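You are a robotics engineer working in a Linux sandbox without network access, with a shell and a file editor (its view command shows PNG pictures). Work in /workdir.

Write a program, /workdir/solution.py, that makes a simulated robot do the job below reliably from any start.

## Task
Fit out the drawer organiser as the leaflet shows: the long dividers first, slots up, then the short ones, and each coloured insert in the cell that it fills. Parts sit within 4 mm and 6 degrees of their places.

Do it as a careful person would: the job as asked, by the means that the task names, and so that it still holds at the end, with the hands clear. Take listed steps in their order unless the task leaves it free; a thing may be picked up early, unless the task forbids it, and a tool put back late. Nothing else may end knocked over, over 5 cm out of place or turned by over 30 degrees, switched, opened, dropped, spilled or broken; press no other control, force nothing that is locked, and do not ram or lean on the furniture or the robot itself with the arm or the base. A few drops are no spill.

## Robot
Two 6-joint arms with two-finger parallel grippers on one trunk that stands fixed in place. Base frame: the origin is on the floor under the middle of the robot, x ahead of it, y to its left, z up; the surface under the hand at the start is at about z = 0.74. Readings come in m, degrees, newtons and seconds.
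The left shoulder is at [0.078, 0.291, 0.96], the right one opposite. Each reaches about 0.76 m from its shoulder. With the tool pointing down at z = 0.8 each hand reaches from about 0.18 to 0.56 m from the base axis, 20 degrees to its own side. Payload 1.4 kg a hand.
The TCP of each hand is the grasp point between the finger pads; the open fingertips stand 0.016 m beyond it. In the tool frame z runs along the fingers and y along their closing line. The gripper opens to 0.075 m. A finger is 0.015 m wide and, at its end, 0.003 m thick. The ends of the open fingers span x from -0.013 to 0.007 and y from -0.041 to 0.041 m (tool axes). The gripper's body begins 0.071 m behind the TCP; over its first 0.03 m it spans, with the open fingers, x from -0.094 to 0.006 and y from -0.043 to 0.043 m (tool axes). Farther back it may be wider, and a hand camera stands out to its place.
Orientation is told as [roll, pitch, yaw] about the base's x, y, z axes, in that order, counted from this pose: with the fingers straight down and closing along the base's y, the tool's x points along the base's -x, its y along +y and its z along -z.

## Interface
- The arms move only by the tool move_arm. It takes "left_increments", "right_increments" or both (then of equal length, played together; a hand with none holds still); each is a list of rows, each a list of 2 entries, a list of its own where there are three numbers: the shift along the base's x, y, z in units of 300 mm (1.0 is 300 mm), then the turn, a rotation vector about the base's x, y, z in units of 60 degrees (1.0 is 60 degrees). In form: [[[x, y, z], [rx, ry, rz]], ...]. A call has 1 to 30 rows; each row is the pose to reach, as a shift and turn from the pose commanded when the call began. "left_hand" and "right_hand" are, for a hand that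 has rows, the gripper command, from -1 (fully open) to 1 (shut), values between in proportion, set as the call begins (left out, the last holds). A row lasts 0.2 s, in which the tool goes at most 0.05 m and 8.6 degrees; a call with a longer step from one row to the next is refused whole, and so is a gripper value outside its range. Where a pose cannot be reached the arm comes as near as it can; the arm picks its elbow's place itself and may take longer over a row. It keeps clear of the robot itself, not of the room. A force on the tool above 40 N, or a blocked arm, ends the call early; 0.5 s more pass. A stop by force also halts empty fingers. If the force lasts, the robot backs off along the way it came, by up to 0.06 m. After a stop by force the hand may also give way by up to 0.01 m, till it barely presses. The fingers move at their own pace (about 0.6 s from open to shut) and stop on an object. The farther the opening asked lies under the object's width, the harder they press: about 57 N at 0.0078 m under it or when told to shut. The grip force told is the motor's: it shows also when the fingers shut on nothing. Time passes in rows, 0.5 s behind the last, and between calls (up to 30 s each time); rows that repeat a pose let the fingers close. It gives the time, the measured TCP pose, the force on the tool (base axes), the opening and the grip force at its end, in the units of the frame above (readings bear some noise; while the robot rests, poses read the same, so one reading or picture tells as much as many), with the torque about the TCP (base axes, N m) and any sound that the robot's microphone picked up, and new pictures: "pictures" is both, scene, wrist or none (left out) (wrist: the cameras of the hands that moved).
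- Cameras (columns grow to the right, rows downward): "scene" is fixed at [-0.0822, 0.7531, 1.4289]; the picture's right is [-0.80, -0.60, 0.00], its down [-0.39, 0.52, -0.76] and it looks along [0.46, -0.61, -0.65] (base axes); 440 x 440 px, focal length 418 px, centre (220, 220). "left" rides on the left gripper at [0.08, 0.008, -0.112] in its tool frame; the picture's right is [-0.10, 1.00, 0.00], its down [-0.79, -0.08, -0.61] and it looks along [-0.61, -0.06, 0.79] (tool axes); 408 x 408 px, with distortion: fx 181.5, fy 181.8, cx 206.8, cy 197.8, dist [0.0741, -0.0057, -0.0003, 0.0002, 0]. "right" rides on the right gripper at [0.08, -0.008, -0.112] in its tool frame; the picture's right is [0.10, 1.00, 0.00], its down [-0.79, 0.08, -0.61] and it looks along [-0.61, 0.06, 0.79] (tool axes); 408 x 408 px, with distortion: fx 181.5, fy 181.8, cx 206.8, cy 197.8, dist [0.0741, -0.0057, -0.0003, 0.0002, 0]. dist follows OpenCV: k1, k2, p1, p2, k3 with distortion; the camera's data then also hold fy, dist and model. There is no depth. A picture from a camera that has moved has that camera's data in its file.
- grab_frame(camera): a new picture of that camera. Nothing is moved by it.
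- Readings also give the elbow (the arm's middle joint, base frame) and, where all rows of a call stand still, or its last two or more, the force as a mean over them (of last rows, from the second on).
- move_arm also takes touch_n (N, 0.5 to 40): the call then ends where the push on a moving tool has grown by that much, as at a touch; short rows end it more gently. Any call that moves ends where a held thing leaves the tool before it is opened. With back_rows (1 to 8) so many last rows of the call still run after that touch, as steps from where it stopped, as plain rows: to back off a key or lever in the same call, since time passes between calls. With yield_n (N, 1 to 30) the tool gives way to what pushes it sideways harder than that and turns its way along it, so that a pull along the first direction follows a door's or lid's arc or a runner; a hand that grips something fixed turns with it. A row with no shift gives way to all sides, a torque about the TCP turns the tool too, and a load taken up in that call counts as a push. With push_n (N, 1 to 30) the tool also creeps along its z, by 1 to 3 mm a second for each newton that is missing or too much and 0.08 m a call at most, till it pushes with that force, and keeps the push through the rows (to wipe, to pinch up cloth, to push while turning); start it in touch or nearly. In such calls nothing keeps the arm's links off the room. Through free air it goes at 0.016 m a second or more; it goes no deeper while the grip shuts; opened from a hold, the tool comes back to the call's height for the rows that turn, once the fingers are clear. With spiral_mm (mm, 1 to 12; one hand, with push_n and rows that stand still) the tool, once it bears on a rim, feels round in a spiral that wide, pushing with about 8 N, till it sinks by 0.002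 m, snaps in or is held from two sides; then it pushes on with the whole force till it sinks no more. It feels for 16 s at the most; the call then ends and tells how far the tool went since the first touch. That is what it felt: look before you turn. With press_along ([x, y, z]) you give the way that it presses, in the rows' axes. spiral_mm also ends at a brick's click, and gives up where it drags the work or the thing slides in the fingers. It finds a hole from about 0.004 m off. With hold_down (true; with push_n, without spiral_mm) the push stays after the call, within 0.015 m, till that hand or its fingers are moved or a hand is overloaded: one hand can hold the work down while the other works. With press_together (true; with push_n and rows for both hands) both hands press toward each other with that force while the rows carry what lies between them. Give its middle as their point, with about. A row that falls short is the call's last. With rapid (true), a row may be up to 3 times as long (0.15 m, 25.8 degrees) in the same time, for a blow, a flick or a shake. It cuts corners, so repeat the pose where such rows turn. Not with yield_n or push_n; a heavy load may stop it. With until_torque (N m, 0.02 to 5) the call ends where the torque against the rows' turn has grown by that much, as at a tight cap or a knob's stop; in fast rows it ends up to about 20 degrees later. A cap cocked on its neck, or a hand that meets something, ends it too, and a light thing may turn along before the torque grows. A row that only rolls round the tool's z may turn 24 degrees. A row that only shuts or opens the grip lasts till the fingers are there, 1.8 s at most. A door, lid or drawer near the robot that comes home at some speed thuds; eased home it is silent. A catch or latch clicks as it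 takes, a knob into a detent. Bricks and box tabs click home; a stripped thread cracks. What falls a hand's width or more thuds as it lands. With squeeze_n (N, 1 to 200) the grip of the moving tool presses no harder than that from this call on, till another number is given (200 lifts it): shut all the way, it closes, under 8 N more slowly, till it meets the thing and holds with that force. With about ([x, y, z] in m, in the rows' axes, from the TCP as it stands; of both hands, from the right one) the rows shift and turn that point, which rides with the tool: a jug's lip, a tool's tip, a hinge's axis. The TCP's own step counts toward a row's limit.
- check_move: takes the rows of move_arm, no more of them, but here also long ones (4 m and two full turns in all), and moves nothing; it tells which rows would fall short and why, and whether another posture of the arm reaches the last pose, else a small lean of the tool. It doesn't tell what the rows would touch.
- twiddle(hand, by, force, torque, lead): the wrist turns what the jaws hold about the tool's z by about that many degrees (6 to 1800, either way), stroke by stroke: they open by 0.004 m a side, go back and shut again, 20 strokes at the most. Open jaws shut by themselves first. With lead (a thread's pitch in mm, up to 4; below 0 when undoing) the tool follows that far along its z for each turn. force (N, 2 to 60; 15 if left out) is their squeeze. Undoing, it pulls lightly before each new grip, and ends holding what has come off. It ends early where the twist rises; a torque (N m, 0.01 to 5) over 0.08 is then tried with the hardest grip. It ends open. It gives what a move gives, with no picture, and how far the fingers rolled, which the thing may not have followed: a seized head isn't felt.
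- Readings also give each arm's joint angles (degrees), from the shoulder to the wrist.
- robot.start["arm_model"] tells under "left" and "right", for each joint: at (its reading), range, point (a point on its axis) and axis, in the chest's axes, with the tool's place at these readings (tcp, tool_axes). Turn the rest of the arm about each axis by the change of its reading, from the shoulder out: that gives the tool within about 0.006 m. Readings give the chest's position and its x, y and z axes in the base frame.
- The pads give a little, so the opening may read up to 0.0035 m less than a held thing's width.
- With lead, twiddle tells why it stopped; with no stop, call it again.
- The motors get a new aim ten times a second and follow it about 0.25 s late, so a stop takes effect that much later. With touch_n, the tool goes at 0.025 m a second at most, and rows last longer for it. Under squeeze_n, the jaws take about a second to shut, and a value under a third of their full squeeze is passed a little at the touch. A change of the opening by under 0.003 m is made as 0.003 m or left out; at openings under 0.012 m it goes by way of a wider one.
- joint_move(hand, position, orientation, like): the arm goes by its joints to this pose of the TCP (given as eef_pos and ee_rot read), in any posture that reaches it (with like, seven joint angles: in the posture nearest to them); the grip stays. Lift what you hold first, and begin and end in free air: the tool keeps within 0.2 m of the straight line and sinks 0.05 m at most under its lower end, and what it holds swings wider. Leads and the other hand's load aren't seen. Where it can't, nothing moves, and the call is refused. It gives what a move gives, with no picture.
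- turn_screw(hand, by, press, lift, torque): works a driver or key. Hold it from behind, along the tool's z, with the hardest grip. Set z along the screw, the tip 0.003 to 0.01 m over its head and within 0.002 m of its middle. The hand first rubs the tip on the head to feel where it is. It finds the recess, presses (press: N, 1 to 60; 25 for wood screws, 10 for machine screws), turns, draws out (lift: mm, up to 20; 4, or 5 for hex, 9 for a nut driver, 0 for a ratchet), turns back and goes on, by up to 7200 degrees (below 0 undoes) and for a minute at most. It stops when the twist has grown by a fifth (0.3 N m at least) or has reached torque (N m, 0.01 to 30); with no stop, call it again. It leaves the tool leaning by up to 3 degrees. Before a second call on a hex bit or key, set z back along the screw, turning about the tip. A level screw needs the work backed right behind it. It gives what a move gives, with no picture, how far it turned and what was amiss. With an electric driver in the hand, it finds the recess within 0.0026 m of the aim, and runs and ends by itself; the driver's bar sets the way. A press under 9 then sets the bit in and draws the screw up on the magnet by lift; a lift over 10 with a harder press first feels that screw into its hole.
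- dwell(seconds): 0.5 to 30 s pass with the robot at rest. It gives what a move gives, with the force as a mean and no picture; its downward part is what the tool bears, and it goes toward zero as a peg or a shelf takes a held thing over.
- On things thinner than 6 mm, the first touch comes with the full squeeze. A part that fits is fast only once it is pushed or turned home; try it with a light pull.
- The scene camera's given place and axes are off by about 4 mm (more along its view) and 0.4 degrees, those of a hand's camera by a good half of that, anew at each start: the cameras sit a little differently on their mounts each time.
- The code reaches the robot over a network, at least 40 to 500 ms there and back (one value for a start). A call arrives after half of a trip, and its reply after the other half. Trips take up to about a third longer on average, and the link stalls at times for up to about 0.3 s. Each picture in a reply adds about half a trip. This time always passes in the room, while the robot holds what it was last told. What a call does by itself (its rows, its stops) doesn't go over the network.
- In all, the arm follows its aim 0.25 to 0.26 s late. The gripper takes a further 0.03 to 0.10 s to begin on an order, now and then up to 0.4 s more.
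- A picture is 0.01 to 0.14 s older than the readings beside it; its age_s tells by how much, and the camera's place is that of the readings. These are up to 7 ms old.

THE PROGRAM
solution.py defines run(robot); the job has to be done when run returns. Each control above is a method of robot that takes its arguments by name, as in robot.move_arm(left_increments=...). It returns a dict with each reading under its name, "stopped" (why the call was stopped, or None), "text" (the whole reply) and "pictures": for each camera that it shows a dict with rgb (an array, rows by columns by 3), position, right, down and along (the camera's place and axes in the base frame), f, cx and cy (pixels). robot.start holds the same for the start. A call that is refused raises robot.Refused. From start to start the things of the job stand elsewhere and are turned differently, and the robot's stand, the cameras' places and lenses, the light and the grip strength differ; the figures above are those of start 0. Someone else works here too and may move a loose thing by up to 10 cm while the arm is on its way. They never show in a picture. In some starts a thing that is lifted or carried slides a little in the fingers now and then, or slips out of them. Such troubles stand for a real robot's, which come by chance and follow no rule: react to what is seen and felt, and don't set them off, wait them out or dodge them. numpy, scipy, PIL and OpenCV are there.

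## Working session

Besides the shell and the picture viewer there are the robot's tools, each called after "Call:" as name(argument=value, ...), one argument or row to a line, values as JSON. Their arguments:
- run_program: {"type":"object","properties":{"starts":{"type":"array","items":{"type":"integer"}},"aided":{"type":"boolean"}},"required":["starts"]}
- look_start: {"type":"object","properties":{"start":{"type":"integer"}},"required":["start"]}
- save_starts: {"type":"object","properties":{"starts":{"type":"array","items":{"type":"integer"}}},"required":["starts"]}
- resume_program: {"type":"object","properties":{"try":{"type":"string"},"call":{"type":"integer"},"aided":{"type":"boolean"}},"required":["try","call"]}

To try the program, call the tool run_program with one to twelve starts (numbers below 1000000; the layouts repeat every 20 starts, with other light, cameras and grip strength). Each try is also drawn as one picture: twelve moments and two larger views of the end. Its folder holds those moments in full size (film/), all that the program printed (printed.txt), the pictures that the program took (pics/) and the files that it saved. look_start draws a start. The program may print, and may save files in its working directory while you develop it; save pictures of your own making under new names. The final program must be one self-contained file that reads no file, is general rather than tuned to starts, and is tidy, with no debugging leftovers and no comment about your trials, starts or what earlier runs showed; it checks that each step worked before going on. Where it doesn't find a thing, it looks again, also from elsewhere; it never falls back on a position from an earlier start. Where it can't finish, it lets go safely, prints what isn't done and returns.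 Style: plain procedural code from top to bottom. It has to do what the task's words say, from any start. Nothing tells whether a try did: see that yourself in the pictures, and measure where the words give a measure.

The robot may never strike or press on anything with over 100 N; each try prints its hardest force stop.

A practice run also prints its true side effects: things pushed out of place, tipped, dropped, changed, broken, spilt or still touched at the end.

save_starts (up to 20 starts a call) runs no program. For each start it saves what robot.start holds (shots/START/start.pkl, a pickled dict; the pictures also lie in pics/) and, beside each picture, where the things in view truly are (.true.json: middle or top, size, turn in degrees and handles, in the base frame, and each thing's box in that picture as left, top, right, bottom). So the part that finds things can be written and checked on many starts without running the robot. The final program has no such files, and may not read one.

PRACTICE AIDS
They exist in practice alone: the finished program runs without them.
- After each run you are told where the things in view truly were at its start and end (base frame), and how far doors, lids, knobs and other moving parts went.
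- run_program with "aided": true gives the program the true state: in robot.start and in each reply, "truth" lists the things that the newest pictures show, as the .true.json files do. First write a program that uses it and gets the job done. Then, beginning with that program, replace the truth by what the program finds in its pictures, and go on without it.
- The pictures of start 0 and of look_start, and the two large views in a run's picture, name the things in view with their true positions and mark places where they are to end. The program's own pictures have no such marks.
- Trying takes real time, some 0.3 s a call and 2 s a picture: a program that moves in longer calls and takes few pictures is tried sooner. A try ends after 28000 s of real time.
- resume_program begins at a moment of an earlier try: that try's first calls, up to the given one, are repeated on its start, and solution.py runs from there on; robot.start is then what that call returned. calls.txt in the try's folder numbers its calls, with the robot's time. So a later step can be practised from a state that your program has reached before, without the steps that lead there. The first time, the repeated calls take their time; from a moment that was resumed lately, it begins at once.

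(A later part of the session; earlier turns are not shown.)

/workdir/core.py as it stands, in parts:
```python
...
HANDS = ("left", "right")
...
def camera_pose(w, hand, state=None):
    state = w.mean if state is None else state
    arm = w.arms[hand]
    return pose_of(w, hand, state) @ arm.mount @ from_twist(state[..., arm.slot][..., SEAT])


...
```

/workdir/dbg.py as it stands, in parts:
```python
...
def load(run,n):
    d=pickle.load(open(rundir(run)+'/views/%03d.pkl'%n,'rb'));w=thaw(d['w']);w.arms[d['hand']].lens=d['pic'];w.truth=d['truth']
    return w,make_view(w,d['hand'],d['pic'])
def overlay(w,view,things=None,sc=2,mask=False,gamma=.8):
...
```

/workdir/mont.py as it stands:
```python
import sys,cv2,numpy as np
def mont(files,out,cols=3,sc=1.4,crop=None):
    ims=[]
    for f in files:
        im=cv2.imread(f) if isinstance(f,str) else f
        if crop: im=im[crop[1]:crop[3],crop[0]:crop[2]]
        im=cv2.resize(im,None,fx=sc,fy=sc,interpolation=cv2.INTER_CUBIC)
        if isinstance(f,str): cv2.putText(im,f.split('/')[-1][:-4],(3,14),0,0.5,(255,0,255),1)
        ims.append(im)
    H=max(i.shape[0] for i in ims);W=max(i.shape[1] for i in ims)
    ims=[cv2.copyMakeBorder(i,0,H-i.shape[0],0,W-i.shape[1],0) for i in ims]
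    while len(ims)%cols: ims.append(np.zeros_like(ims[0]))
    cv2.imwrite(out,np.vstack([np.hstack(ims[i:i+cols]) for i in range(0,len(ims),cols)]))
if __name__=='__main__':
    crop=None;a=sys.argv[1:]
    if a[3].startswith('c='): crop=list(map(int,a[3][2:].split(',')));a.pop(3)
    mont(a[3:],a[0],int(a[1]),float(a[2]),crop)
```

Call:
run_program(
  starts=[21,23,26,27,28,29,30,34,22,37,25,39],
  aided=true,
)

```text
start 21: the program ran to its end; ended at 690 s after 443 calls; force stops 0; side effects: none; picture: runs/027_start21/film.png
truly, at the start (base frame, m): bamboo case middle [0.466, -0.138, 0.769], turned -94.0 degrees; long divider middle [0.428, 0.293, 0.774], turned -5.0 degrees; long divider middle [0.423, 0.245, 0.774], turned 175.0 degrees; short divider middle [0.419, 0.198, 0.774], turned -5.0 degrees; short divider middle [0.415, 0.15, 0.774], turned -5.0 degrees; short divider middle [0.411, 0.102, 0.774], turned 175.0 degrees; red insert middle [0.376, -0.394, 0.783], turned 109.0 degrees; yellow insert middle [0.553, -0.573, 0.783], turned 104.0 degrees; green insert middle [0.417, -0.522, 0.783], turned -68.0 degrees; blue insert middle [0.488, -0.384, 0.783], turned -75.0 degrees; divider board middle [0.419, 0.198, 0.752], turned -95.0 degrees; bin board middle [0.444, -0.481, 0.744], turned -81.0 degrees; leaflet middle [0.721, -0.145, 0.873], turned -93.0 degrees
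truly, at the end (base frame, m): bamboo case middle [0.466, -0.138, 0.769], turned -94.0 degrees; long divider middle [0.41, -0.134, 0.773], turned -94.0 degrees; long divider middle [0.485, -0.14, 0.773], turned -94.0 degrees; short divider middle [0.473, -0.039, 0.773], turned -4.0 degrees; short divider middle [0.468, -0.109, 0.773], turned -4.0 degrees; short divider middle [0.462, -0.194, 0.773], turned -4.0 degrees; red insert middle [0.54, -0.014, 0.782], turned 86.0 degrees; yellow insert middle [0.446, -0.15, 0.782], turned 86.0 degrees; green insert middle [0.374, -0.24, 0.782], turned 85.0 degrees; blue insert middle [0.386, -0.067, 0.782], turned 87.0 degrees; divider board middle [0.419, 0.198, 0.752], turned -95.0 degrees; bin board middle [0.444, -0.481, 0.744], turned -81.0 degrees; leaflet middle [0.721, -0.145, 0.873], turned -93.0 degrees

start 23: the program ran to its end; ended at 564 s after 409 calls; force stops 0; side effects: none; picture: runs/027_start23/film.png
truly, at the start (base frame, m): bamboo case middle [0.414, -0.024, 0.769], turned -92.0 degrees; long divider middle [0.399, 0.408, 0.774], turned 7.0 degrees; long divider middle [0.405, 0.361, 0.774], turned -173.0 degrees; short divider middle [0.41, 0.313, 0.774], turned 7.0 degrees; short divider middle [0.416, 0.265, 0.774], turned 7.0 degrees; short divider middle [0.421, 0.218, 0.774], turned -173.0 degrees; red insert middle [0.407, -0.354, 0.783], turned -172.0 degrees; yellow insert middle [0.539, -0.363, 0.783], turned 46.0 degrees; green insert middle [0.288, -0.454, 0.778], turned -56.0 degrees; blue insert middle [0.512, -0.259, 0.783], turned -16.0 degrees; bin board middle [0.444, -0.373, 0.744], turned -80.0 degrees; divider board middle [0.41, 0.313, 0.752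], turned -83.0 degrees; leaflet middle [0.715, -0.029, 0.873], turned -86.0 degrees
truly, at the end (base frame, m): bamboo case middle [0.414, -0.024, 0.769], turned -92.0 degrees; long divider middle [0.358, -0.022, 0.773], turned -92.0 degrees; long divider middle [0.433, -0.024, 0.773], turned -92.0 degrees; short divider middle [0.417, 0.076, 0.773], turned -2.0 degrees; short divider middle [0.415, 0.005, 0.773], turned -2.0 degrees; short divider middle [0.413, -0.08, 0.773], turned -2.0 degrees; red insert middle [0.484, 0.104, 0.782], turned -92.0 degrees; yellow insert middle [0.395, -0.036, 0.782], turned 88.0 degrees; green insert middle [0.327, -0.129, 0.782], turned 88.0 degrees; blue insert middle [0.331, 0.043, 0.782], turned 89.0 degrees; divider board middle [0.41, 0.313, 0.752], turned -83.0 degrees; bin board middle [0.444, -0.373, 0.744], turned -80.0 degrees

start 26: the program ran to its end; ended at 792 s after 478 calls; force stops 0; side effects: none; picture: runs/027_start26/film.png
truly, at the start (base frame, m): bamboo case middle [0.52, 0.042, 0.769], turned -174.0 degrees; long divider middle [0.512, 0.431, 0.774], turned 5.0 degrees; long divider middle [0.516, 0.383, 0.774], turned -175.0 degrees; short divider middle [0.521, 0.335, 0.774], turned 5.0 degrees; short divider middle [0.525, 0.288, 0.774], turned 5.0 degrees; short divider middle [0.53, 0.24, 0.774], turned -175.0 degrees; red insert middle [0.484, -0.229, 0.783], turned -94.0 degrees; yellow insert middle [0.62, -0.363, 0.783], turned -24.0 degrees; green insert middle [0.485, -0.373, 0.783], turned -98.0 degrees; blue insert middle [0.584, -0.219, 0.783], turned 125.0 degrees; bin board middle [0.557, -0.294, 0.744], turned -76.0 degrees; divider board middle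 [0.521, 0.335, 0.752], turned -85.0 degrees
truly, at the end (base frame, m): bamboo case middle [0.52, 0.042, 0.769], turned -174.0 degrees; long divider middle [0.522, 0.023, 0.773], turned -174.0 degrees; long divider middle [0.514, 0.097, 0.773], turned -174.0 degrees; short divider middle [0.549, 0.045, 0.773], turned -84.0 degrees; short divider middle [0.619, 0.053, 0.773], turned -84.0 degrees; short divider middle [0.465, 0.036, 0.773], turned -84.0 degrees; red insert middle [0.655, -0.01, 0.782], turned -173.0 degrees; yellow insert middle [0.503, 0.059, 0.782], turned 6.0 degrees; green insert middle [0.406, 0.113, 0.782], turned 7.0 degrees; blue insert middle [0.574, 0.132, 0.782], turned -173.0 degrees; divider board middle [0.521, 0.335, 0.752], turned -85.0 degrees; bin board middle [0.557, -0.294, 0.744], turned -76.0 degrees

start 27: the program ran to its end; ended at 1004 s after 641 calls; force stops 0; side effects: none; picture: runs/027_start27/film.png
truly, at the start (base frame, m): bamboo case middle [0.461, -0.054, 0.769], turned -172.0 degrees; long divider middle [0.485, 0.386, 0.774], turned -4.0 degrees; long divider middle [0.481, 0.338, 0.774], turned 176.0 degrees; short divider middle [0.478, 0.29, 0.774], turned -4.0 degrees; short divider middle [0.474, 0.242, 0.774], turned -4.0 degrees; short divider middle [0.471, 0.195, 0.774], turned 176.0 degrees; red insert middle [0.454, -0.261, 0.783], turned -166.0 degrees; yellow insert middle [0.57, -0.309, 0.783], turned 25.0 degrees; green insert middle [0.333, -0.36, 0.782], turned 43.0 degrees; blue insert middle [0.428, -0.424, 0.783], turned -152.0 degrees; divider board middle [0.478, 0.29, 0.752], turned -94.0 degrees; bin board middle [0.473, -0.361, 0.744], turned -104.0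 degrees
truly, at the end (base frame, m): bamboo case middle [0.457, -0.048, 0.769], turned -171.0 degrees; long divider middle [0.46, -0.067, 0.773], turned -171.0 degrees; long divider middle [0.448, 0.008, 0.773], turned -171.0 degrees; short divider middle [0.486, -0.043, 0.773], turned -81.0 degrees; short divider middle [0.555, -0.032, 0.773], turned -81.0 degrees; short divider middle [0.401, -0.057, 0.773], turned -81.0 degrees; red insert middle [0.594, -0.094, 0.782], turned -171.0 degrees; yellow insert middle [0.442, -0.03, 0.782], turned 9.0 degrees; green insert middle [0.337, 0.02, 0.782], turned 9.0 degrees; blue insert middle [0.507, 0.046, 0.782], turned -171.0 degrees; divider board middle [0.478, 0.29, 0.752], turned -94.0 degrees; bin board middle [0.473, -0.361, 0.744], turned -104.0 degrees

start 28: the program ran to its end; ended at 1551 s after 840 calls; force stops 0; side effects: do long0 on the floor; picture: runs/027_start28/film.png
truly, at the start (base frame, m): bamboo case middle [0.524, -0.088, 0.769], turned -94.0 degrees; long divider middle [0.441, 0.322, 0.774], turned 2.0 degrees; long divider middle [0.442, 0.274, 0.774], turned -178.0 degrees; short divider middle [0.444, 0.226, 0.774], turned 2.0 degrees; short divider middle [0.445, 0.178, 0.774], turned 2.0 degrees; short divider middle [0.446, 0.13, 0.774], turned -178.0 degrees; red insert middle [0.393, -0.373, 0.783], turned -85.0 degrees; yellow insert middle [0.498, -0.499, 0.783], turned -180.0 degrees; green insert middle [0.343, -0.483, 0.783], turned -106.0 degrees; blue insert middle [0.476, -0.317, 0.783], turned 5.0 degrees; bin board middle [0.458, -0.428, 0.744], turned -85.0 degrees; divider board middle [0.444, 0.226, 0.752], turned -88.0 degrees
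truly, at the end (base frame, m): bamboo case middle [0.404, -0.094, 0.769], turned -97.0 degrees; long divider middle [0.061, -0.69, 0.003], turned 49.0 degrees; long divider middle [0.442, 0.274, 0.774], turned -178.0 degrees; short divider middle [0.444, 0.226, 0.774], turned 2.0 degrees; short divider middle [0.445, 0.178, 0.774], turned 2.0 degrees; short divider middle [0.447, 0.13, 0.774], turned -178.0 degrees; red insert middle [0.393, -0.373, 0.783], turned -85.0 degrees; yellow insert middle [0.498, -0.499, 0.783], turned -180.0 degrees; green insert middle [0.343, -0.483, 0.783], turned -106.0 degrees; blue insert middle [0.476, -0.317, 0.783], turned 5.0 degrees; divider board middle [0.444, 0.226, 0.752], turned -88.0 degrees; bin board middle [0.458, -0.428, 0.744], turned -85.0 degrees

start 29: the program ran to its end; ended at 689 s after 460 calls; force stops 0; side effects: none; picture: runs/027_start29/film.png
truly, at the start (base frame, m): bamboo case middle [0.395, 0.009, 0.769], turned 11.0 degrees; long divider middle [0.438, 0.432, 0.774], turned -17.0 degrees; long divider middle [0.424, 0.386, 0.774], turned 163.0 degrees; short divider middle [0.41, 0.34, 0.774], turned -17.0 degrees; short divider middle [0.396, 0.294, 0.774], turned -17.0 degrees; short divider middle [0.382, 0.248, 0.774], turned 163.0 degrees; red insert middle [0.432, -0.238, 0.783], turned -104.0 degrees; yellow insert middle [0.462, -0.379, 0.783], turned 96.0 degrees; green insert middle [0.298, -0.406, 0.781], turned 173.0 degrees; blue insert middle [0.353, -0.326, 0.783], turned 178.0 degrees; divider board middle [0.41, 0.34, 0.752], turned -107.0 degrees; bin board middle [0.444, -0.342, 0.744], turned -97.0 degrees
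truly, at the end (base frame, m): bamboo case middle [0.395, 0.009, 0.769], turned 11.0 degrees; long divider middle [0.392, 0.028, 0.773], turned 11.0 degrees; long divider middle [0.406, -0.046, 0.773], turned 11.0 degrees; short divider middle [0.451, 0.02, 0.773], turned 101.0 degrees; short divider middle [0.367, 0.004, 0.773], turned 101.0 degrees; short divider middle [0.298, -0.01, 0.773], turned 101.0 degrees; red insert middle [0.258, 0.048, 0.782], turned 11.0 degrees; yellow insert middle [0.412, -0.005, 0.782], turned -169.0 degrees; green insert middle [0.515, -0.053, 0.782], turned 11.0 degrees; blue insert middle [0.349, -0.086, 0.782], turned -169.0 degrees; divider board middle [0.41, 0.34, 0.752], turned -107.0 degrees; bin board middle [0.444, -0.342, 0.744], turned -97.0 degrees

start 30: the program ran to its end; ended at 896 s after 547 calls; force stops 0; side effects: none; picture: runs/027_start30/film.png
truly, at the start (base frame, m): bamboo case middle [0.556, -0.174, 0.769], turned -4.0 degrees; long divider middle [0.567, 0.313, 0.774], turned -8.0 degrees; long divider middle [0.561, 0.265, 0.774], turned 172.0 degrees; short divider middle [0.554, 0.218, 0.774], turned -8.0 degrees; short divider middle [0.548, 0.17, 0.774], turned -8.0 degrees; short divider middle [0.542, 0.122, 0.774], turned 172.0 degrees; red insert middle [0.534, -0.368, 0.783], turned -98.0 degrees; yellow insert middle [0.671, -0.522, 0.783], turned 144.0 degrees; green insert middle [0.557, -0.542, 0.783], turned -49.0 degrees; blue insert middle [0.672, -0.379, 0.783], turned -25.0 degrees; divider board middle [0.554, 0.218, 0.752], turned -98.0 degrees; bin board middle [0.581, -0.445, 0.744], turned -89.0 degrees
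truly, at the end (base frame, m): bamboo case middle [0.55, -0.165, 0.769], turned -8.0 degrees; long divider middle [0.552, -0.146, 0.773], turned -8.0 degrees; long divider middle [0.542, -0.22, 0.773], turned -8.0 degrees; short divider middle [0.451, -0.151, 0.773], turned 82.0 degrees; short divider middle [0.521, -0.161, 0.773], turned 82.0 degrees; short divider middle [0.605, -0.173, 0.773], turned 82.0 degrees; red insert middle [0.431, -0.082, 0.782], turned -8.0 degrees; yellow insert middle [0.559, -0.186, 0.782], turned 172.0 degrees; green insert middle [0.643, -0.263, 0.782], turned -7.0 degrees; blue insert middle [0.473, -0.24, 0.782], turned -8.0 degrees; divider board middle [0.554, 0.218, 0.752], turned -98.0 degrees; bin board middle [0.581, -0.445, 0.744], turned -89.0 degrees

start 34: the program ran to its end; ended at 788 s after 462 calls; force stops 0; side effects: none; picture: runs/027_start34/film.png
truly, at the start (base frame, m): bamboo case middle [0.534, 0.069, 0.769], turned -92.0 degrees; long divider middle [0.482, 0.508, 0.774], turned 0.0 degrees; long divider middle [0.482, 0.46, 0.774], turned 180.0 degrees; short divider middle [0.481, 0.412, 0.774], turned 0.0 degrees; short divider middle [0.481, 0.364, 0.774], turned 0.0 degrees; short divider middle [0.481, 0.316, 0.774], turned 180.0 degrees; red insert middle [0.401, -0.168, 0.783], turned 22.0 degrees; yellow insert middle [0.578, -0.376, 0.782], turned -119.0 degrees; green insert middle [0.651, -0.163, 0.781], turned -162.0 degrees; blue insert middle [0.494, -0.158, 0.783], turned 174.0 degrees; divider board middle [0.481, 0.412, 0.752], turned -90.0 degrees; bin board middle [0.503, -0.242, 0.744], turned -96.0 degrees
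truly, at the end (base frame, m): bamboo case middle [0.534, 0.069, 0.769], turned -92.0 degrees; long divider middle [0.553, 0.068, 0.773], turned -92.0 degrees; long divider middle [0.478, 0.071, 0.773], turned -92.0 degrees; short divider middle [0.535, 0.097, 0.773], turned -2.0 degrees; short divider middle [0.537, 0.169, 0.773], turned -2.0 degrees; short divider middle [0.532, 0.013, 0.773], turned -2.0 degrees; red insert middle [0.605, 0.196, 0.782], turned 88.0 degrees; yellow insert middle [0.515, 0.055, 0.782], turned -91.0 degrees; green insert middle [0.447, -0.036, 0.782], turned -92.0 degrees; blue insert middle [0.452, 0.137, 0.782], turned -90.0 degrees; bin board middle [0.503, -0.242, 0.744], turned -96.0 degrees; divider board middle [0.481, 0.412, 0.752], turned -90.0 degrees

start 22: the program ran to its end; ended at 918 s after 428 calls; force stops 0; side effects: none; picture: runs/027_start22/film.png
truly, at the start (base frame, m): bamboo case middle [0.572, -0.169, 0.769], turned 0.0 degrees; long divider middle [0.536, 0.314, 0.774], turned 3.0 degrees; long divider middle [0.539, 0.267, 0.774], turned -177.0 degrees; short divider middle [0.541, 0.219, 0.774], turned 3.0 degrees; short divider middle [0.544, 0.171, 0.774], turned 3.0 degrees; short divider middle [0.546, 0.123, 0.774], turned -177.0 degrees; red insert middle [0.545, -0.407, 0.783], turned 73.0 degrees; yellow insert middle [0.687, -0.519, 0.783], turned 128.0 degrees; green insert middle [0.451, -0.551, 0.783], turned -21.0 degrees; blue insert middle [0.675, -0.422, 0.783], turned 12.0 degrees; divider board middle [0.541, 0.219, 0.752], turned -87.0 degrees
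truly, at the end (base frame, m): bamboo case middle [0.459, -0.183, 0.768], turned -1.0 degrees; long divider middle [0.536, 0.314, 0.774], turned 3.0 degrees; long divider middle [0.414, 0.055, 0.765], turned 140.0 degrees; short divider middle [0.541, 0.218, 0.774], turned 3.0 degrees; short divider middle [0.544, 0.171, 0.774], turned 3.0 degrees; short divider middle [0.546, 0.123, 0.774], turned -177.0 degrees; red insert middle [0.545, -0.407, 0.783], turned 73.0 degrees; yellow insert middle [0.687, -0.519, 0.783], turned 128.0 degrees; green insert middle [0.451, -0.551, 0.783], turned -21.0 degrees; blue insert middle [0.675, -0.422, 0.783], turned 12.0 degrees; divider board middle [0.541, 0.219, 0.752], turned -87.0 degrees; bin board middle [0.575, -0.498, 0.744], turned -94.0 degrees

start 37: the program ran to its end; ended at 853 s after 513 calls; force stops 0; side effects: none; picture: runs/027_start37/film.png
truly, at the start (base frame, m): bamboo case middle [0.574, 0.077, 0.769], turned -91.0 degrees; long divider middle [0.504, 0.502, 0.774], turned 3.0 degrees; long divider middle [0.506, 0.454, 0.774], turned -177.0 degrees; short divider middle [0.508, 0.406, 0.774], turned 3.0 degrees; short divider middle [0.51, 0.358, 0.774], turned 3.0 degrees; short divider middle [0.513, 0.31, 0.774], turned -177.0 degrees; red insert middle [0.409, -0.159, 0.783], turned 113.0 degrees; yellow insert middle [0.632, -0.328, 0.783], turned -160.0 degrees; green insert middle [0.611, -0.174, 0.783], turned -157.0 degrees; blue insert middle [0.542, -0.334, 0.783], turned 100.0 degrees; divider board middle [0.508, 0.406, 0.752], turned -87.0 degrees; bin board middle [0.503, -0.245, 0.744], turned -80.0 degrees
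truly, at the end (base frame, m): bamboo case middle [0.57, 0.076, 0.769], turned -92.0 degrees; long divider middle [0.589, 0.075, 0.773], turned -92.0 degrees; long divider middle [0.514, 0.077, 0.773], turned -92.0 degrees; short divider middle [0.571, 0.105, 0.773], turned -2.0 degrees; short divider middle [0.573, 0.176, 0.773], turned -2.0 degrees; short divider middle [0.569, 0.02, 0.773], turned -2.0 degrees; red insert middle [0.638, 0.203, 0.782], turned 89.0 degrees; yellow insert middle [0.552, 0.063, 0.782], turned -92.0 degrees; green insert middle [0.483, -0.028, 0.782], turned -93.0 degrees; blue insert middle [0.488, 0.143, 0.782], turned 89.0 degrees; bin board middle [0.503, -0.245, 0.744], turned -80.0 degrees; divider board middle [0.508, 0.406, 0.752], turned -87.0 degrees

start 25: the program ran to its end; ended at 2187 s after 1223 calls; force stops 0; side effects: none; picture: runs/027_start25/film.png
truly, at the start (base frame, m): bamboo case middle [0.428, -0.035, 0.769], turned 85.0 degrees; long divider middle [0.412, 0.406, 0.774], turned 7.0 degrees; long divider middle [0.417, 0.358, 0.774], turned -173.0 degrees; short divider middle [0.423, 0.311, 0.774], turned 7.0 degrees; short divider middle [0.428, 0.263, 0.774], turned 7.0 degrees; short divider middle [0.434, 0.215, 0.774], turned -173.0 degrees; red insert middle [0.476, -0.287, 0.783], turned 143.0 degrees; yellow insert middle [0.557, -0.427, 0.782], turned 135.0 degrees; green insert middle [0.291, -0.399, 0.782], turned 13.0 degrees; blue insert middle [0.454, -0.485, 0.781], turned 78.0 degrees; bin board middle [0.425, -0.354, 0.744], turned -93.0 degrees; divider board middle [0.423, 0.311, 0.752], turned -83.0 degrees
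truly, at the end (base frame, m): bamboo case middle [0.33, -0.032, 0.769], turned 84.0 degrees; long divider middle [0.386, -0.038, 0.773], turned 84.0 degrees; long divider middle [0.311, -0.03, 0.773], turned 84.0 degrees; short divider middle [0.423, 0.31, 0.774], turned 7.0 degrees; short divider middle [0.429, 0.262, 0.774], turned 7.0 degrees; short divider middle [0.32, -0.132, 0.773], turned 174.0 degrees; red insert middle [0.476, -0.287, 0.783], turned 143.0 degrees; yellow insert middle [0.557, -0.427, 0.782], turned 135.0 degrees; green insert middle [0.291, -0.399, 0.782], turned 13.0 degrees; blue insert middle [0.454, -0.485, 0.781], turned 78.0 degrees; divider board middle [0.423, 0.31, 0.752], turned -83.0 degrees; bin board middle [0.425, -0.354, 0.744], turned -93.0 degrees; leaflet middle [0.725, -0.101, 0.873], turned -98.0 degrees

start 39: the program ran to its end; ended at 904 s after 541 calls; force stops 0; side effects: none; picture: runs/027_start39/film.png
truly, at the start (base frame, m): bamboo case middle [0.498, -0.037, 0.769], turned 81.0 degrees; long divider middle [0.451, 0.401, 0.774], turned 6.0 degrees; long divider middle [0.456, 0.353, 0.774], turned -174.0 degrees; short divider middle [0.461, 0.306, 0.774], turned 6.0 degrees; short divider middle [0.466, 0.258, 0.774], turned 6.0 degrees; short divider middle [0.471, 0.21, 0.774], turned -174.0 degrees; red insert middle [0.454, -0.288, 0.783], turned 172.0 degrees; yellow insert middle [0.565, -0.428, 0.783], turned -160.0 degrees; green insert middle [0.402, -0.489, 0.782], turned -44.0 degrees; blue insert middle [0.549, -0.313, 0.783], turned -117.0 degrees; bin board middle [0.455, -0.368, 0.744], turned -94.0 degrees; divider board middle [0.461, 0.306, 0.752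], turned -84.0 degrees
truly, at the end (base frame, m): bamboo case middle [0.503, -0.051, 0.769], turned 78.0 degrees; long divider middle [0.557, -0.063, 0.773], turned 78.0 degrees; long divider middle [0.484, -0.047, 0.773], turned 78.0 degrees; short divider middle [0.496, -0.08, 0.773], turned 168.0 degrees; short divider middle [0.481, -0.149, 0.773], turned 168.0 degrees; short divider middle [0.515, 0.003, 0.773], turned 168.0 degrees; red insert middle [0.41, -0.163, 0.782], turned 79.0 degrees; yellow insert middle [0.523, -0.044, 0.782], turned -103.0 degrees; green insert middle [0.608, 0.035, 0.782], turned 77.0 degrees; blue insert middle [0.57, -0.134, 0.782], turned -104.0 degrees; divider board middle [0.461, 0.306, 0.752], turned -84.0 degrees; bin board middle [0.455, -0.368, 0.744], turned -94.0 degrees
```

```bash
cd /workdir
python3 summ.py 027 | cut -c1-1100
```

```text
027_start21 l0L(3/3@40) > l1R s2L s3L > s4R rdR beR ywR gnR RESULT OK | 443 calls, 895s, ns0
027_start22 drag56 > [right missed long part]@89 > [right missed long part]@119 drag113 > [right missed long part]@176 > [long has moved]@214 > [right missed long part]@244 > [long has moved]@282 > [right missed long part]@311 {SETDOWN long1}@320 [long is not where it should be]@331 {FOUND long1 [393. 38. 765.] hd 136 lean 0 off 27 140.0 0}@349 [long is not where it should be]@353 {FOUND long1 [393. 36. 765.] hd 137 lean 0 off 29 140.0 0}@372 [long is not where it should be]@376 {FOUND long1 [395. 40. 765.] hd 137 lean 0 off 24 140.0 0}@394 [long is not where it should be]@398 {FOUND long1 [392. 36. 765.] hd 137 lean 0 off 29 140.0 0}@416 PRINT not done: a long divider is not in its place PRINT not done: a long divider is not in its place PRINT not done: a short divider is not in its place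 PRINT not done: a short divider is not in its place PRINT not done: a short divider is not in its place PRINT not done: a red insert is not in its place PRINT not done: a blue insert is not in its place PRINT not done: a yellow insert is not in its place PRINT not done: a green insert is not in its
027_start23 l0L > l1R s2L s3L > s4R rdR beR ywR gnR RESULT OK | 409 calls, 741s, ns1
027_start25 drag68 > [l0R 6/1 long does not go in]@166 [l0R 6/5 long does not go in]@293 > [l0L 6/4 long does not go in]@426 [l0L 6/2 long does not go in]@516 drag90 l0L(2/2@555) [l1L 6/3 long does not go in]@710 > [l1R 5/2 long does not go in]@943 > [l1L 6/5 long does not go in]@1084 [no clear way for right arm]@1084 l1L(4/1@1092) s4L(3/1@1166) PRINT not done: a short divider is not in its place PRINT not done: a short divider is not in its place PRINT not done: a red insert is not in its place PRINT not done: a blue insert is not in its place PRINT not done: a yellow insert is not in its place PRINT not done: a green insert is not in its place PRINT not done: the case is not back where it stood RESULT CHECK ([773, 773, 774, 774, 773], [783, 781, 782, 782]) open 6 | 1223 calls, 2724s, ns76
027_start26 drag97 l1L > l0R s3L s2L > > s4L rdR(2/2@278) beR ywR gnR drag2 RESULT OK | 478 calls, 979s, ns7
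027_start27 l1L > l0R s3L s2L > [s4R 3/6 short does not go in]@346 drag53 s4R(2/3@380) rdR(2/1@450) beR ywR gnR drag6 RESULT OK | 641 calls, 1314s, ns2
027_start28 [long is not where it should be]@36 {FOUND long0 [439. 320. 765.] hd 2 lean 40 off 9 2.0 0}@58 drag20 [long is not where it should be]@80 {FOUND long0 [416. 290. 756.] hd 2 lean 86 off 36 -178.0 0}@108 [left does not get to long part]@138 > [right missed long part]@221 > [right missed long part]@249 drag123 > [right missed long part]@302 > [right missed long part]@334 > [right missed long part]@365 > [l1R 6/6 long does not go in]@537 [l1R 6/4 long does not go in]@656 [l1R 6/6 long does not go in]@808 {SETDOWN long1}@814 [no room to put long down]@814 {SETDOWN long1}@820 [long is not where it should be]@828 PRINT not done: a long divider is not in its place PRINT not done: a long divider is not in its place PRINT not done: a short divider is not in its place PRINT not done: a short divider is not in its place PRINT not done: a short divider is not in its place PRINT not done: a red insert is not in its place PRINT not done: a blue insert is not in its place PRINT not done: a yellow insert is not in its place PRINT not done: a green insert is not in its place PRINT not done
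027_start29 l1L l0L s4L > > s3L > > s2L rdR beR ywR gnR RESULT OK | 460 calls, 871s, ns7
027_start30 drag25 > l1R l0L drag52 > s2R > s3R > s4R rdR beR ywR gnR drag8 RESULT OK | 547 calls, 1111s, ns2
027_start34 l1L(2/2@42) l0L s3L s2L > s4R rdL beR ywR gnR RESULT OK | 462 calls, 975s, ns23
027_start37 drag59 l1L [l0L 2/1 left was stopped: stopped in row 6 (left hand): was blocked; commanded]@140 drag115 l0L s3L s2L > s4R rdL beR ywR(2/1@389) gnR(2/1@440) drag2 RESULT OK | 513 calls, 1108s, ns1
027_start39 drag32 > l0R drag58 l1L(2/1@143) > s3R s3R > s2R s4L rdR beR ywR gnR(2/1@471) drag1 RESULT OK | 541 calls, 1107s, ns3
```

```bash
cd /workdir && awk '$1>=60 && $1<=120' runs/027_start22/log.txt | grep -vE "learn (case|rack)" | cut -c1-150 | head -60; grep -E "snap" runs/027_start22/log.txt | awk '$1>=80 && $1<=125' | cut -c1-40 | tr '\n' ';'
```

```text
 63 snap 19 left t=134 cam [31.3 25.1 80.3]
 63     learn long1 q0.36 n117 s0 [-0.0 0.0 0.0 | 0.01 -0.00 -0.02]
 64   shut 0.0052
 66 snap 20 left t=138 cam [30.9 25.4 88. ]
 66     NOT SEEN case
 66     locate case False
 66     learn long1 q0.63 n56 s0 [-0.7 -0.0 -0.1 | 0.36 0.02 0.18]
 66 HANDOVER long1 [ 0.35 -0.05  0.88] hd 102 lean 17
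 70 snap 21 right t=145 cam [15.6 -5.5 98.7]
 70     NOT SEEN rack
 70     locate rack False
 70     NOT SEEN long1
 73 snap 22 right t=149 cam [ 18.2 -13.8  96.7]
 73     NOT SEEN rack
 73     locate rack False
 73     NOT SEEN long1
 75 snap 23 right t=153 cam [ 21.6 -16.3  97.3]
 75     NOT SEEN rack
 75     locate rack False
 75     NOT SEEN long1
 76 snap 24 left t=153 cam [30.1 16.6 90.9]
 76     learn long1 q0.79 n57 s0 [-1.0 -0.4 1.0 | 0.20 0.72 0.26]
 76 TAKE right long1 -45,0,9/0:-14
 79 snap 25 right t=160 cam [ 34.7 -20.6 101.5]
 79     NOT SEEN long1
 87 snap 26 right t=167 cam [ 35.9 -19.4  97.3]
 87     NOT SEEN long1
 89 TROUBLE the right hand missed the long part
100 snap 27 right t=185 cam [ 44.7 -42.1  94.8]
100 HANDOVER long1 [ 0.4  -0.04  0.9 ] hd 99 lean 9
104 snap 28 right t=208 cam [ 24.4  -7.  105.2]
104     NOT SEEN rack
104     locate rack False
104     NOT SEEN long1
107 snap 29 right t=212 cam [21.8 -5.7 98.9]
107     NOT SEEN long1
109 snap 30 right t=215 cam [ 21.9 -19.2  97.9]
109     NOT SEEN rack
109     locate rack True
109     NOT SEEN long1
110 snap 31 left t=215 cam [36.5 18.1 92.7]
110     NOT SEEN case
110     locate case True
110     learn long1 q0.74 n57 s0 [0.2 -0.1 0.6 | 0.01 0.14 0.03]
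110 TAKE right long1 -45,0,9/0:-14
113 snap 32 right t=222 cam [ 41.1 -19.3 102.9]
113     NOT SEEN long1
117 snap 33 right t=227 cam [ 41.7 -18.   98.8]
117     NOT SEEN case
117     locate case False
117     NOT SEEN long1
119 TROUBLE the right hand missed the long part
 87 snap 26 right t=167 cam [ 35.9 -19.4;100 snap 27 right t=185 cam [ 44.7 -42.1;104 snap 28 right t=208 cam [ 24.4  -7. ;107 snap 29 right t=212 cam [21.8 -5.7 9;109 snap 30 right t=215 cam [ 21.9 -19.2;110 snap 31 left t=215 cam [36.5 18.1 92;113 snap 32 right t=222 cam [ 41.1 -19.3;117 snap 33 right t=227 cam [ 41.7 -18. ;
```

```bash
cd /workdir && python3 dbg.py 027_start22 1.3 19 21 22 23 25 26; awk '$1<60' runs/027_start22/log.txt | cut -c1-110 | grep -vE "votes|learn (red|blue|green|yellow)" | head -70
```

```text
  8 snap 1 left t=9 cam [ 25.5  30.7 106.1]
  8     learn rack q0.69 n803 s10 [7.8 12.7 9.0 | -1.70 -1.06 5.18]
  8     locate rack True
  8     learn case q0.43 n301 s5 [9.6 12.8 -0.4 | -0.06 -0.00 -1.27]
  8     locate case True
 11 snap 2 right t=14 cam [ 25.4 -30.9 106.3]
 11     learn case q0.56 n422 s6 [50.1 9.5 9.5 | -1.20 0.25 -4.19]
 11     learn rack q0.59 n219 s1 [2.0 -4.8 0.1 | 0.01 0.00 -0.18]
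 11     locate red True
 11     locate blue False
 11     locate yellow True
 11     locate green True
 13 snap 3 right t=18 cam [ 26.5 -14.4 106.1]
 13     learn case q0.53 n457 s9 [10.1 -2.4 -1.0 | -0.45 -0.07 0.00]
 13     learn rack q0.36 n818 s3 [0.9 1.1 0.2 | 0.00 0.02 -0.11]
 13     locate blue False
 15 snap 4 right t=21 cam [ 38.1 -36.6 104.6]
 15     learn case q0.58 n348 s2 [0.4 -0.9 0.6 | -0.16 -0.06 0.01]
 15     learn rack q0.37 n11 s0 [0.0 0.1 0.1 | 0.01 -0.01 0.01]
 15     locate blue True
 18 snap 5 left t=27 cam [ 49.3  15.1 101.5]
 18     learn case q0.38 n585 s1 [-2.0 1.2 2.0 | 0.05 0.12 0.17]
 18     NOT SEEN red
 18     locate red True
 18     NOT SEEN blue
 18     locate blue True
 18     NOT SEEN green
 18     locate green True
 20 snap 6 left t=30 cam [46.6  8.3 95.5]
 20     NOT SEEN case
 20     learn case q0.57 n585 s1 [-0.9 3.7 -1.1 | -0.18 -0.12 0.77]
 20     locate case True
 20     learn case q0.73 n584 s0 [0.0 0.1 0.0 | 0.01 0.02 -0.00]
 20     NOT SEEN yellow
 20     locate yellow False
 22 snap 7 left t=36 cam [ 34.9  44.7 101.3]
 22     learn case q0.60 n157 s2 [2.3 -0.6 2.7 | -0.06 -0.34 0.15]
 22     learn rack q0.53 n1195 s40 [-0.2 2.6 -1.2 | -0.13 0.04 -0.18]
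 22     learn long1 q0.65 n277 s3 [1.5 -0.1 -0.0 | 0.05 0.02 -0.11]
 24 snap 8 left t=38 cam [ 23.5  37.9 101.6]
 24     learn case q0.56 n221 s1 [-0.2 -0.2 -0.3 | 0.04 -0.04 -0.00]
 24     learn rack q0.70 n1083 s17 [-5.1 -1.9 -1.9 | -0.15 0.18 -0.24]
 24     learn short4 q0.54 n119 s1 [0.0 -0.1 -0.0 | 0.13 0.00 -0.15]
 27 snap 9 left t=46 cam [51.3  7.8 98. ]
 27     learn rack q0.69 n1057 s32 [6.5 6.8 0.2 | 0.20 -0.34 0.23]
 30 snap 10 right t=54 cam [ 37.  -46.3  97.8]
 30     NOT SEEN case
 30     learn case q0.57 n540 s2 [-3.2 -5.9 1.3 | 0.35 -0.07 -0.57]
 30     locate case True
 30     learn rack q0.40 n425 s3 [2.7 -1.3 -0.4 | -0.05 -0.01 -0.14]
 32 snap 11 right t=58 cam [ 48.4 -41.8  92. ]
 32     learn case q0.72 n579 s0 [0.2 0.0 0.0 | 0.02 -0.04 0.02]
 32     NOT SEEN rack
 32     locate rack False
 35 snap 12 right t=66 cam [ 57.5 -46.7  93.8]
 35     NOT SEEN blue
 35     locate blue False
 36 DRAG [-0.06  0.    0.  ]
 37 TAKE right case -160,-14,50/90:0
 40 snap 13 right t=93 cam [ 41.9 -28.2  94.5]
 40     learn case q0.78 n241 s4 [0.6 -2.1 0.6 | -0.10 -0.09 0.00]
 43 snap 14 right t=97 cam [ 42.2 -28.3  89.9]
 43     learn case q0.65 n149 s3 [0.3 -1.3 0.3 | -0.05 -0.06 -0.15]
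 44   shut 0.0099
 45 MOVED bamboo case [0.572, -0.169, 0.769] 0.0 [0.532, -0.167, 0.769] 1.0
 46 MOVED bamboo case [0.532, -0.167, 0.769] 1.0 [0.518, -0.169, 0.769] 0.0
 51 snap 15 right t=111 cam [ 36.3 -28.4  94.1]
 51     learn rack q0.63 n35 s1 [-0.9 -0.1 -1.0 | -0.05 0.10 0.03]
 51     learn case q0.72 n256 s3 [2.3 2.1 0.6 | -0.08 -0.07 0.18]
 53 snap 16 right t=115 cam [ 29.4 -41.9  98.1]
```

View /workdir/v/a.png

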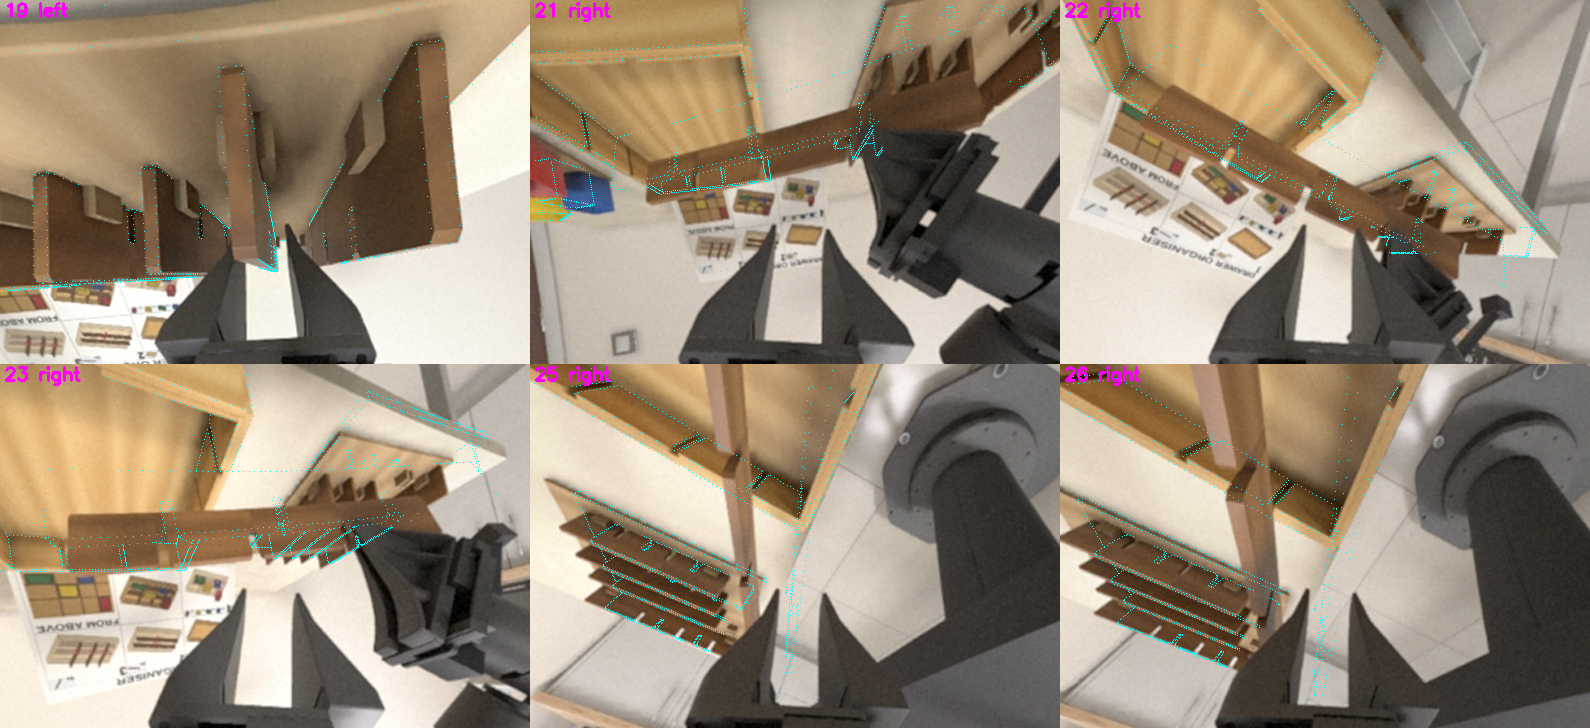

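```bash
cd /workdir && for s in 25 28; do echo == $s; awk '$1<37' runs/027_start$s/log.txt | cut -c1-100 | grep -vE "learn (red|blue|green|yellow|long|short)|votes (red|blue|green|yellow|long|short)|(NOT SEEN|locate) (red|blue|green|yellow)" | sed -E 's/ +/ /g;s/t=.*//' | head -44 | tr '\n' ';'; echo; done; for s in 21 22 23 25 26 27 28 29 30 34 37 39; do echo $s; tail -3 runs/027_start$s/log.txt | head -2 | sed -E 's/ +/ /g'| cut -c1-140; done
```

```text
== 25
 8 snap 1 left ; 8 learn rack q0.74 n1015 s3 [4.0 3.6 4.8 | -1.91 -0.83 -1.03]; 8 locate rack True; 8 learn case q0.75 n360 s6 [-4.0 8.8 0.9 | -0.13 0.13 -1.18]; 8 locate case True; 11 snap 2 right ; 11 learn case q0.71 n395 s9 [-12.5 12.5 14.1 | -3.17 -1.36 -7.31]; 11 learn rack q0.49 n9 s0 [-0.0 -0.1 -0.0 | -0.01 0.01 0.00]; 14 snap 3 left ; 14 learn case q0.72 n580 s9 [2.0 13.6 0.7 | -0.02 0.90 -0.34]; 14 votes case 85.6 85; 14 learn rack q0.76 n414 s5 [-0.9 -4.4 -1.0 | -0.15 0.05 0.01]; 16 snap 4 left ; 16 learn case q0.67 n580 s6 [1.8 -0.9 1.6 | -0.22 0.04 0.09]; 16 votes case 135.0 85; 16 learn rack q0.71 n533 s22 [0.2 1.1 0.2 | 0.01 0.06 0.04]; 18 snap 5 left ; 18 learn case q0.57 n34 s0 [0.8 -1.2 0.1 | -0.11 -0.03 0.05]; 18 learn rack q0.74 n1075 s31 [4.3 2.4 0.4 | -0.07 -0.29 -0.24]; 20 snap 6 left ; 20 learn case q0.60 n98 s3 [-0.8 -0.5 1.6 | -0.13 0.08 -0.07]; 20 learn rack q0.77 n1236 s21 [-0.5 1.8 0.9 | 0.12 0.06 0.14]; 22 snap 7 left ; 22 learn case q0.70 n142 s2 [0.5 -1.3 0.7 | -0.10 -0.01 0.06]; 22 learn rack q0.77 n1306 s20 [0.4 1.0 -0.1 | 0.04 -0.01 -0.00]; 25 snap 8 right ; 25 learn case q0.42 n605 s5 [6.9 3.5 7.1 | -0.28 -0.93 -0.19]; 25 votes case 163.4 86; 25 learn rack q0.64 n444 s6 [-0.2 10.3 0.8 | 0.15 -0.07 0.46]; 27 snap 9 right ; 27 learn case q0.54 n565 s5 [5.4 10.6 -1.0 | 0.14 -0.13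 -0.38]; 27 votes case 209.0 85; 27 learn rack q0.69 n681 s13 [-3.5 -3.7 0.2 | 0.03 0.02 -0.16]; 29 snap 10 right ; 30 DRAG [-0.08 0. 0. ]; 31 TAKE right case -15,115,50/0:0; 34 snap 11 right ; 34 learn rack q0.58 n11 s4 [-2.2 -0.7 -2.7 | -0.10 0.40 0.00]; 34 learn case q0.56 n230 s1 [-3.3 4.4 -0.0 | -0.02 -0.03 -0.27]; 36 snap 12 right ; 36 learn rack q0.58 n8 s1 [-0.1 0.9 0.8 | 0.06 -0.09 0.07]; 36 learn case q0.60 n204 s11 [-1.0 -1.2 -0.4 | -0.12 0.08 -0.16];
== 28
 8 snap 1 left ; 8 learn rack q0.73 n1028 s4 [12.7 4.1 0.1 | 0.84 -0.69 1.75]; 8 locate rack True; 8 learn case q0.48 n318 s5 [-2.3 -3.9 0.5 | 0.12 -0.06 -3.89]; 8 locate case True; 11 snap 2 right ; 11 learn case q0.70 n447 s12 [33.2 27.4 -10.6 | -0.41 -1.75 2.22]; 11 NOT SEEN rack; 14 snap 3 left ; 14 learn case q0.79 n566 s22 [35.4 -7.1 4.5 | 0.37 -0.83 -0.24]; 14 votes case 91.7 -93; 14 learn rack q0.77 n726 s27 [-2.1 10.6 -1.2 | -0.22 0.04 0.01]; 16 snap 4 left ; 16 learn case q0.78 n578 s3 [0.6 0.2 -0.4 | -0.05 0.06 0.11]; 16 votes case 178.2 -94; 16 learn rack q0.84 n419 s2 [-0.1 0.1 -0.2 | -0.03 0.02 0.01]; 18 snap 5 left ; 18 learn rack q0.80 n1107 s3 [-0.0 -3.8 0.7 | -0.09 0.11 -0.06]; 21 snap 6 left ; 21 learn case q0.67 n80 s3 [2.3 -0.8 1.8 | 0.10 -0.12 -0.19]; 21 learn rack q0.82 n1171 s8 [-0.4 0.7 -0.2 | -0.03 0.08 -0.04]; 23 snap 7 left ; 23 learn case q0.64 n138 s1 [0.8 -0.8 0.2 | 0.01 -0.02 -0.09]; 23 learn rack q0.81 n1261 s21 [0.3 1.0 -0.1 | 0.08 -0.09 0.03]; 26 snap 8 right ; 26 NOT SEEN case; 26 locate case False; 26 learn rack q0.38 n458 s2 [-1.2 2.1 4.2 | 0.56 -0.07 0.09]; 28 snap 9 right ; 28 NOT SEEN case; 28 locate case False; 28 learn rack q0.37 n194 s14 [4.4 -5.2 3.0 | -0.11 -0.17 -0.18]; 30 snap 10 right ; 30 learn case q0.73 n342 s27 [-28.7 -5.1 -2.4 | -0.48 -0.61 0.31]; 30 learn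 rack q0.75 n38 s16 [-1.5 25.2 0.3 | 0.02 0.06 0.45]; 32 snap 11 right ; 32 learn case q0.78 n23 s3 [-6.9 6.4 0.5 | 0.10 0.01 1.17]; 33 TAKE left long0 -15,0,9/0:-32; 36 snap 12 left ; 36 NOT SEEN case; 36 locate case False; 36 learn rack q0.65 n552 s14 [3.1 21.3 0.7 | -0.05 -0.04 -0.60]; 36 NOT SEEN long0; 36 TROUBLE the long part is not where it should be;
21
443 left [-0.31 0.13 -0.32 0.93 2.7 0.41 -0.57 -0.63 -2.19 0.07 -0.74 -1.4 -0.29 0.27 0.11 -0.07 0.21 0.06 0.05 0.55 0.87]
443 right [ 0.77 -0.29 0.75 -1.99 -1.06 0.74 0.64 0.55 0.14 0.2 -0.46 -0.57 -2.32 1.12 -0.27 0.04 0.17 0.04 -0.03 0.4 0.72]
22
428 left [ 3.54 -0.49 0.28 1.04 0.84 -2.19 0.06 -2.03 -5.99 0.26 -0.61 3.01 3.28 -2.63 -0.06 0.12 -0.08 0.04 0.05 0.44 0.83]
428 right [-2.97 1.17 0.56 -0.62 0.88 -2.29 0.35 2.78 0.83 0.07 -1.46 -0.63 -1.12 1.4 0.08 -0. 0.06 0.02 -0.01 0.34 0.69]
23
409 left [-0.58 0.28 0.07 0.12 -0.58 2.18 1.08 0.77 -4.35 0.28 -1.29 -1.19 -0.13 -6.93 0.17 -0.09 0. 0.05 0. 0.46 1. ]
409 right [ 0.09 0.14 -0.03 -1.04 -0.9 -0.63 -1.1 -0.83 -4.66 0.12 -1.04 -2.08 0.33 0.34 -0.23 -0.3 0.02 0.04 0.03 0.16 0.81]
25
1223 left [ 0.41 0.82 -0.75 0.66 0.22 -7.21 -1.73 -1.96 1.57 0.11 -0.96 -0.87 -0.23 2.69 -0.2 -0.19 0.05 0.03 0.2 0.19 1.25]
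1223 right [ 0.36 0.7 0.88 3.21 0.58 0.07 2. 1.83 -0.39 0.23 -1.18 0.69 -1.7 0.12 0.17 -0.23 -0.28 -0. -0.07 0.64 1.4 ]
26
478 left [ 0.25 0.45 -0.31 -2.13 -0.15 -0.43 1.9 -0.56 0.08 0.24 -0.95 0.19 -1.58 0.78 0.1 -0.08 -0.03 0.04 0.09 0.34 0.48]
478 right [-0.85 0.19 -0.57 -1.68 -1.73 -4.69 -1.85 0.68 -4.69 -0.09 -0.82 -2.66 0.48 -4.61 0.14 -0.03 -0.05 0.05 0.02 0.39 0.58]
27
641 left [-0.1 0.7 -0.18 0.28 0.66 -0.97 2.31 -0.25 -2.07 0.17 -1.32 1.04 -1.56 -1.66 -0.02 0.18 0.02 0.05 0.06 0.34 0.64]
641 right [-0.34 0.24 0.15 -1.73 -1.93 -0.43 -2.24 0.18 -2.66 0.1 -0.88 0.26 1.91 2.39 0.12 0.03 0. 0.05 0.02 0.4 0.78]
28
840 left [ -1.21 0.49 -0.12 0.32 0.28 3.32 -4.24 -12.18 -2.6 0.19 -1.15 -1.71 3.9 -2.13 0.06 -0.19 -0.23 0.04 0.04 0.52 0.69]
840 right [ 1.79 1.81 -2.69 0.02 -2.46 0.26 1.72 9.84 -4.85 -0.45 -0.81 -1.73 -0.51 -5.04 0.1 -0.04 -0.18 -0.04 0.08 0.46 0.23]
29
460 left [-0.25 0.08 0.31 -1.04 1.42 -0.94 1.54 -1.16 -1.53 0.16 -1.04 -0.14 1.12 5.1 -0.01 0.2 0.1 0.06 -0.01 0.41 0.74]
460 right [ 0.44 0.39 -0.04 -3.27 -0.03 0.8 -1.69 1.07 -1.87 0.19 -0.99 -0.58 1.19 -0.85 -0.04 -0. 0.01 0.05 -0.01 0.39 0.71]
30
547 left [-0.15 0.84 0.06 2.79 0.87 -0.34 0.97 2.43 -1.57 0.14 -1.36 -1.62 2.14 1.29 -0.03 -0.11 0.07 0.03 0.09 0.35 0.84]
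547 right [ 0.33 0.49 0.73 1.66 -0.96 2.86 -0.82 -2.46 -4.67 0.18 -1.59 -2.84 -0.32 4.11 0.14 -0.05 0.2 0.04 0.02 0.27 0.9 ]
34
462 left [ 0.99 0.33 1. -0.49 0.17 -1.75 -1.79 -1.62 2.7 0.2 -0.99 1. -2.02 4.16 -0.17 0.03 0. 0.04 -0.02 0.42 0.8 ]
462 right [-0.45 0.8 -0.87 4.32 1.88 -3.93 1.85 1.69 -4.21 -0.52 -1.05 -0.44 -1.27 -2.16 -0.14 0.09 0.27 0.02 0.08 0.56 0.33]
37
513 left [-1.38 0.3 -0.18 1.82 -1.43 2.18 0.75 0.4 -3.27 0.31 -0.88 0.75 -0.08 5.4 -0. -0.16 -0.11 0.04 0.03 0.11 0.64]
513 right [ 1.45 -0.38 0.25 -1.97 2.07 -0.68 -0.8 -0.63 -2.4 0.16 -0.72 0.81 -0.46 -3.82 -0.08 -0.25 -0.19 0.05 0.07 0.35 0.97]
39
541 left [-2.02 1.47 -0. 2.99 -2.21 2.17 4.39 4.54 -2.16 0.42 -1.88 -1.23 -0.44 0.4 0.01 -0. 0.02 0.02 0.04 0.25 0.5 ]
541 right [ 1.41 -0.37 -0.06 -2.79 -0.57 1.86 -4.29 -4.59 -2.95 -0.22 -0.6 -1.9 -1.21 -2.54 -0.23 0.21 0.11 0.06 -0.05 0.33 0.5 ]
```

```bash
cd /workdir && cat > t22.py <<'E'
# overlay AFTER processing: use next snapshot's things/mean with this view's joints
from dbg import *
run=sys.argv[1];ims=[]
for n in map(int,sys.argv[3:]):
    w,v=load(run,n);w2,_=load(run,n+1)
    for h in HANDS:
        w2.arms[h].q,w2.arms[h].slack,w2.arms[h].lens=w.arms[h].q,w.arms[h].slack,w.arms[h].lens
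    v.camera=camera_pose(w2,v.hand);im=overlay(w2,v,sc=float(sys.argv[2]));cv2.putText(im,'%d %s'%(n,v.hand),(4,16),0,.6,(255,0,255),2);ims.append(im)
mont(ims,'v/a.png',3,1)
E
python3 t22.py 027_start22 1.3 1 2 5
```

```text
(no output)
```

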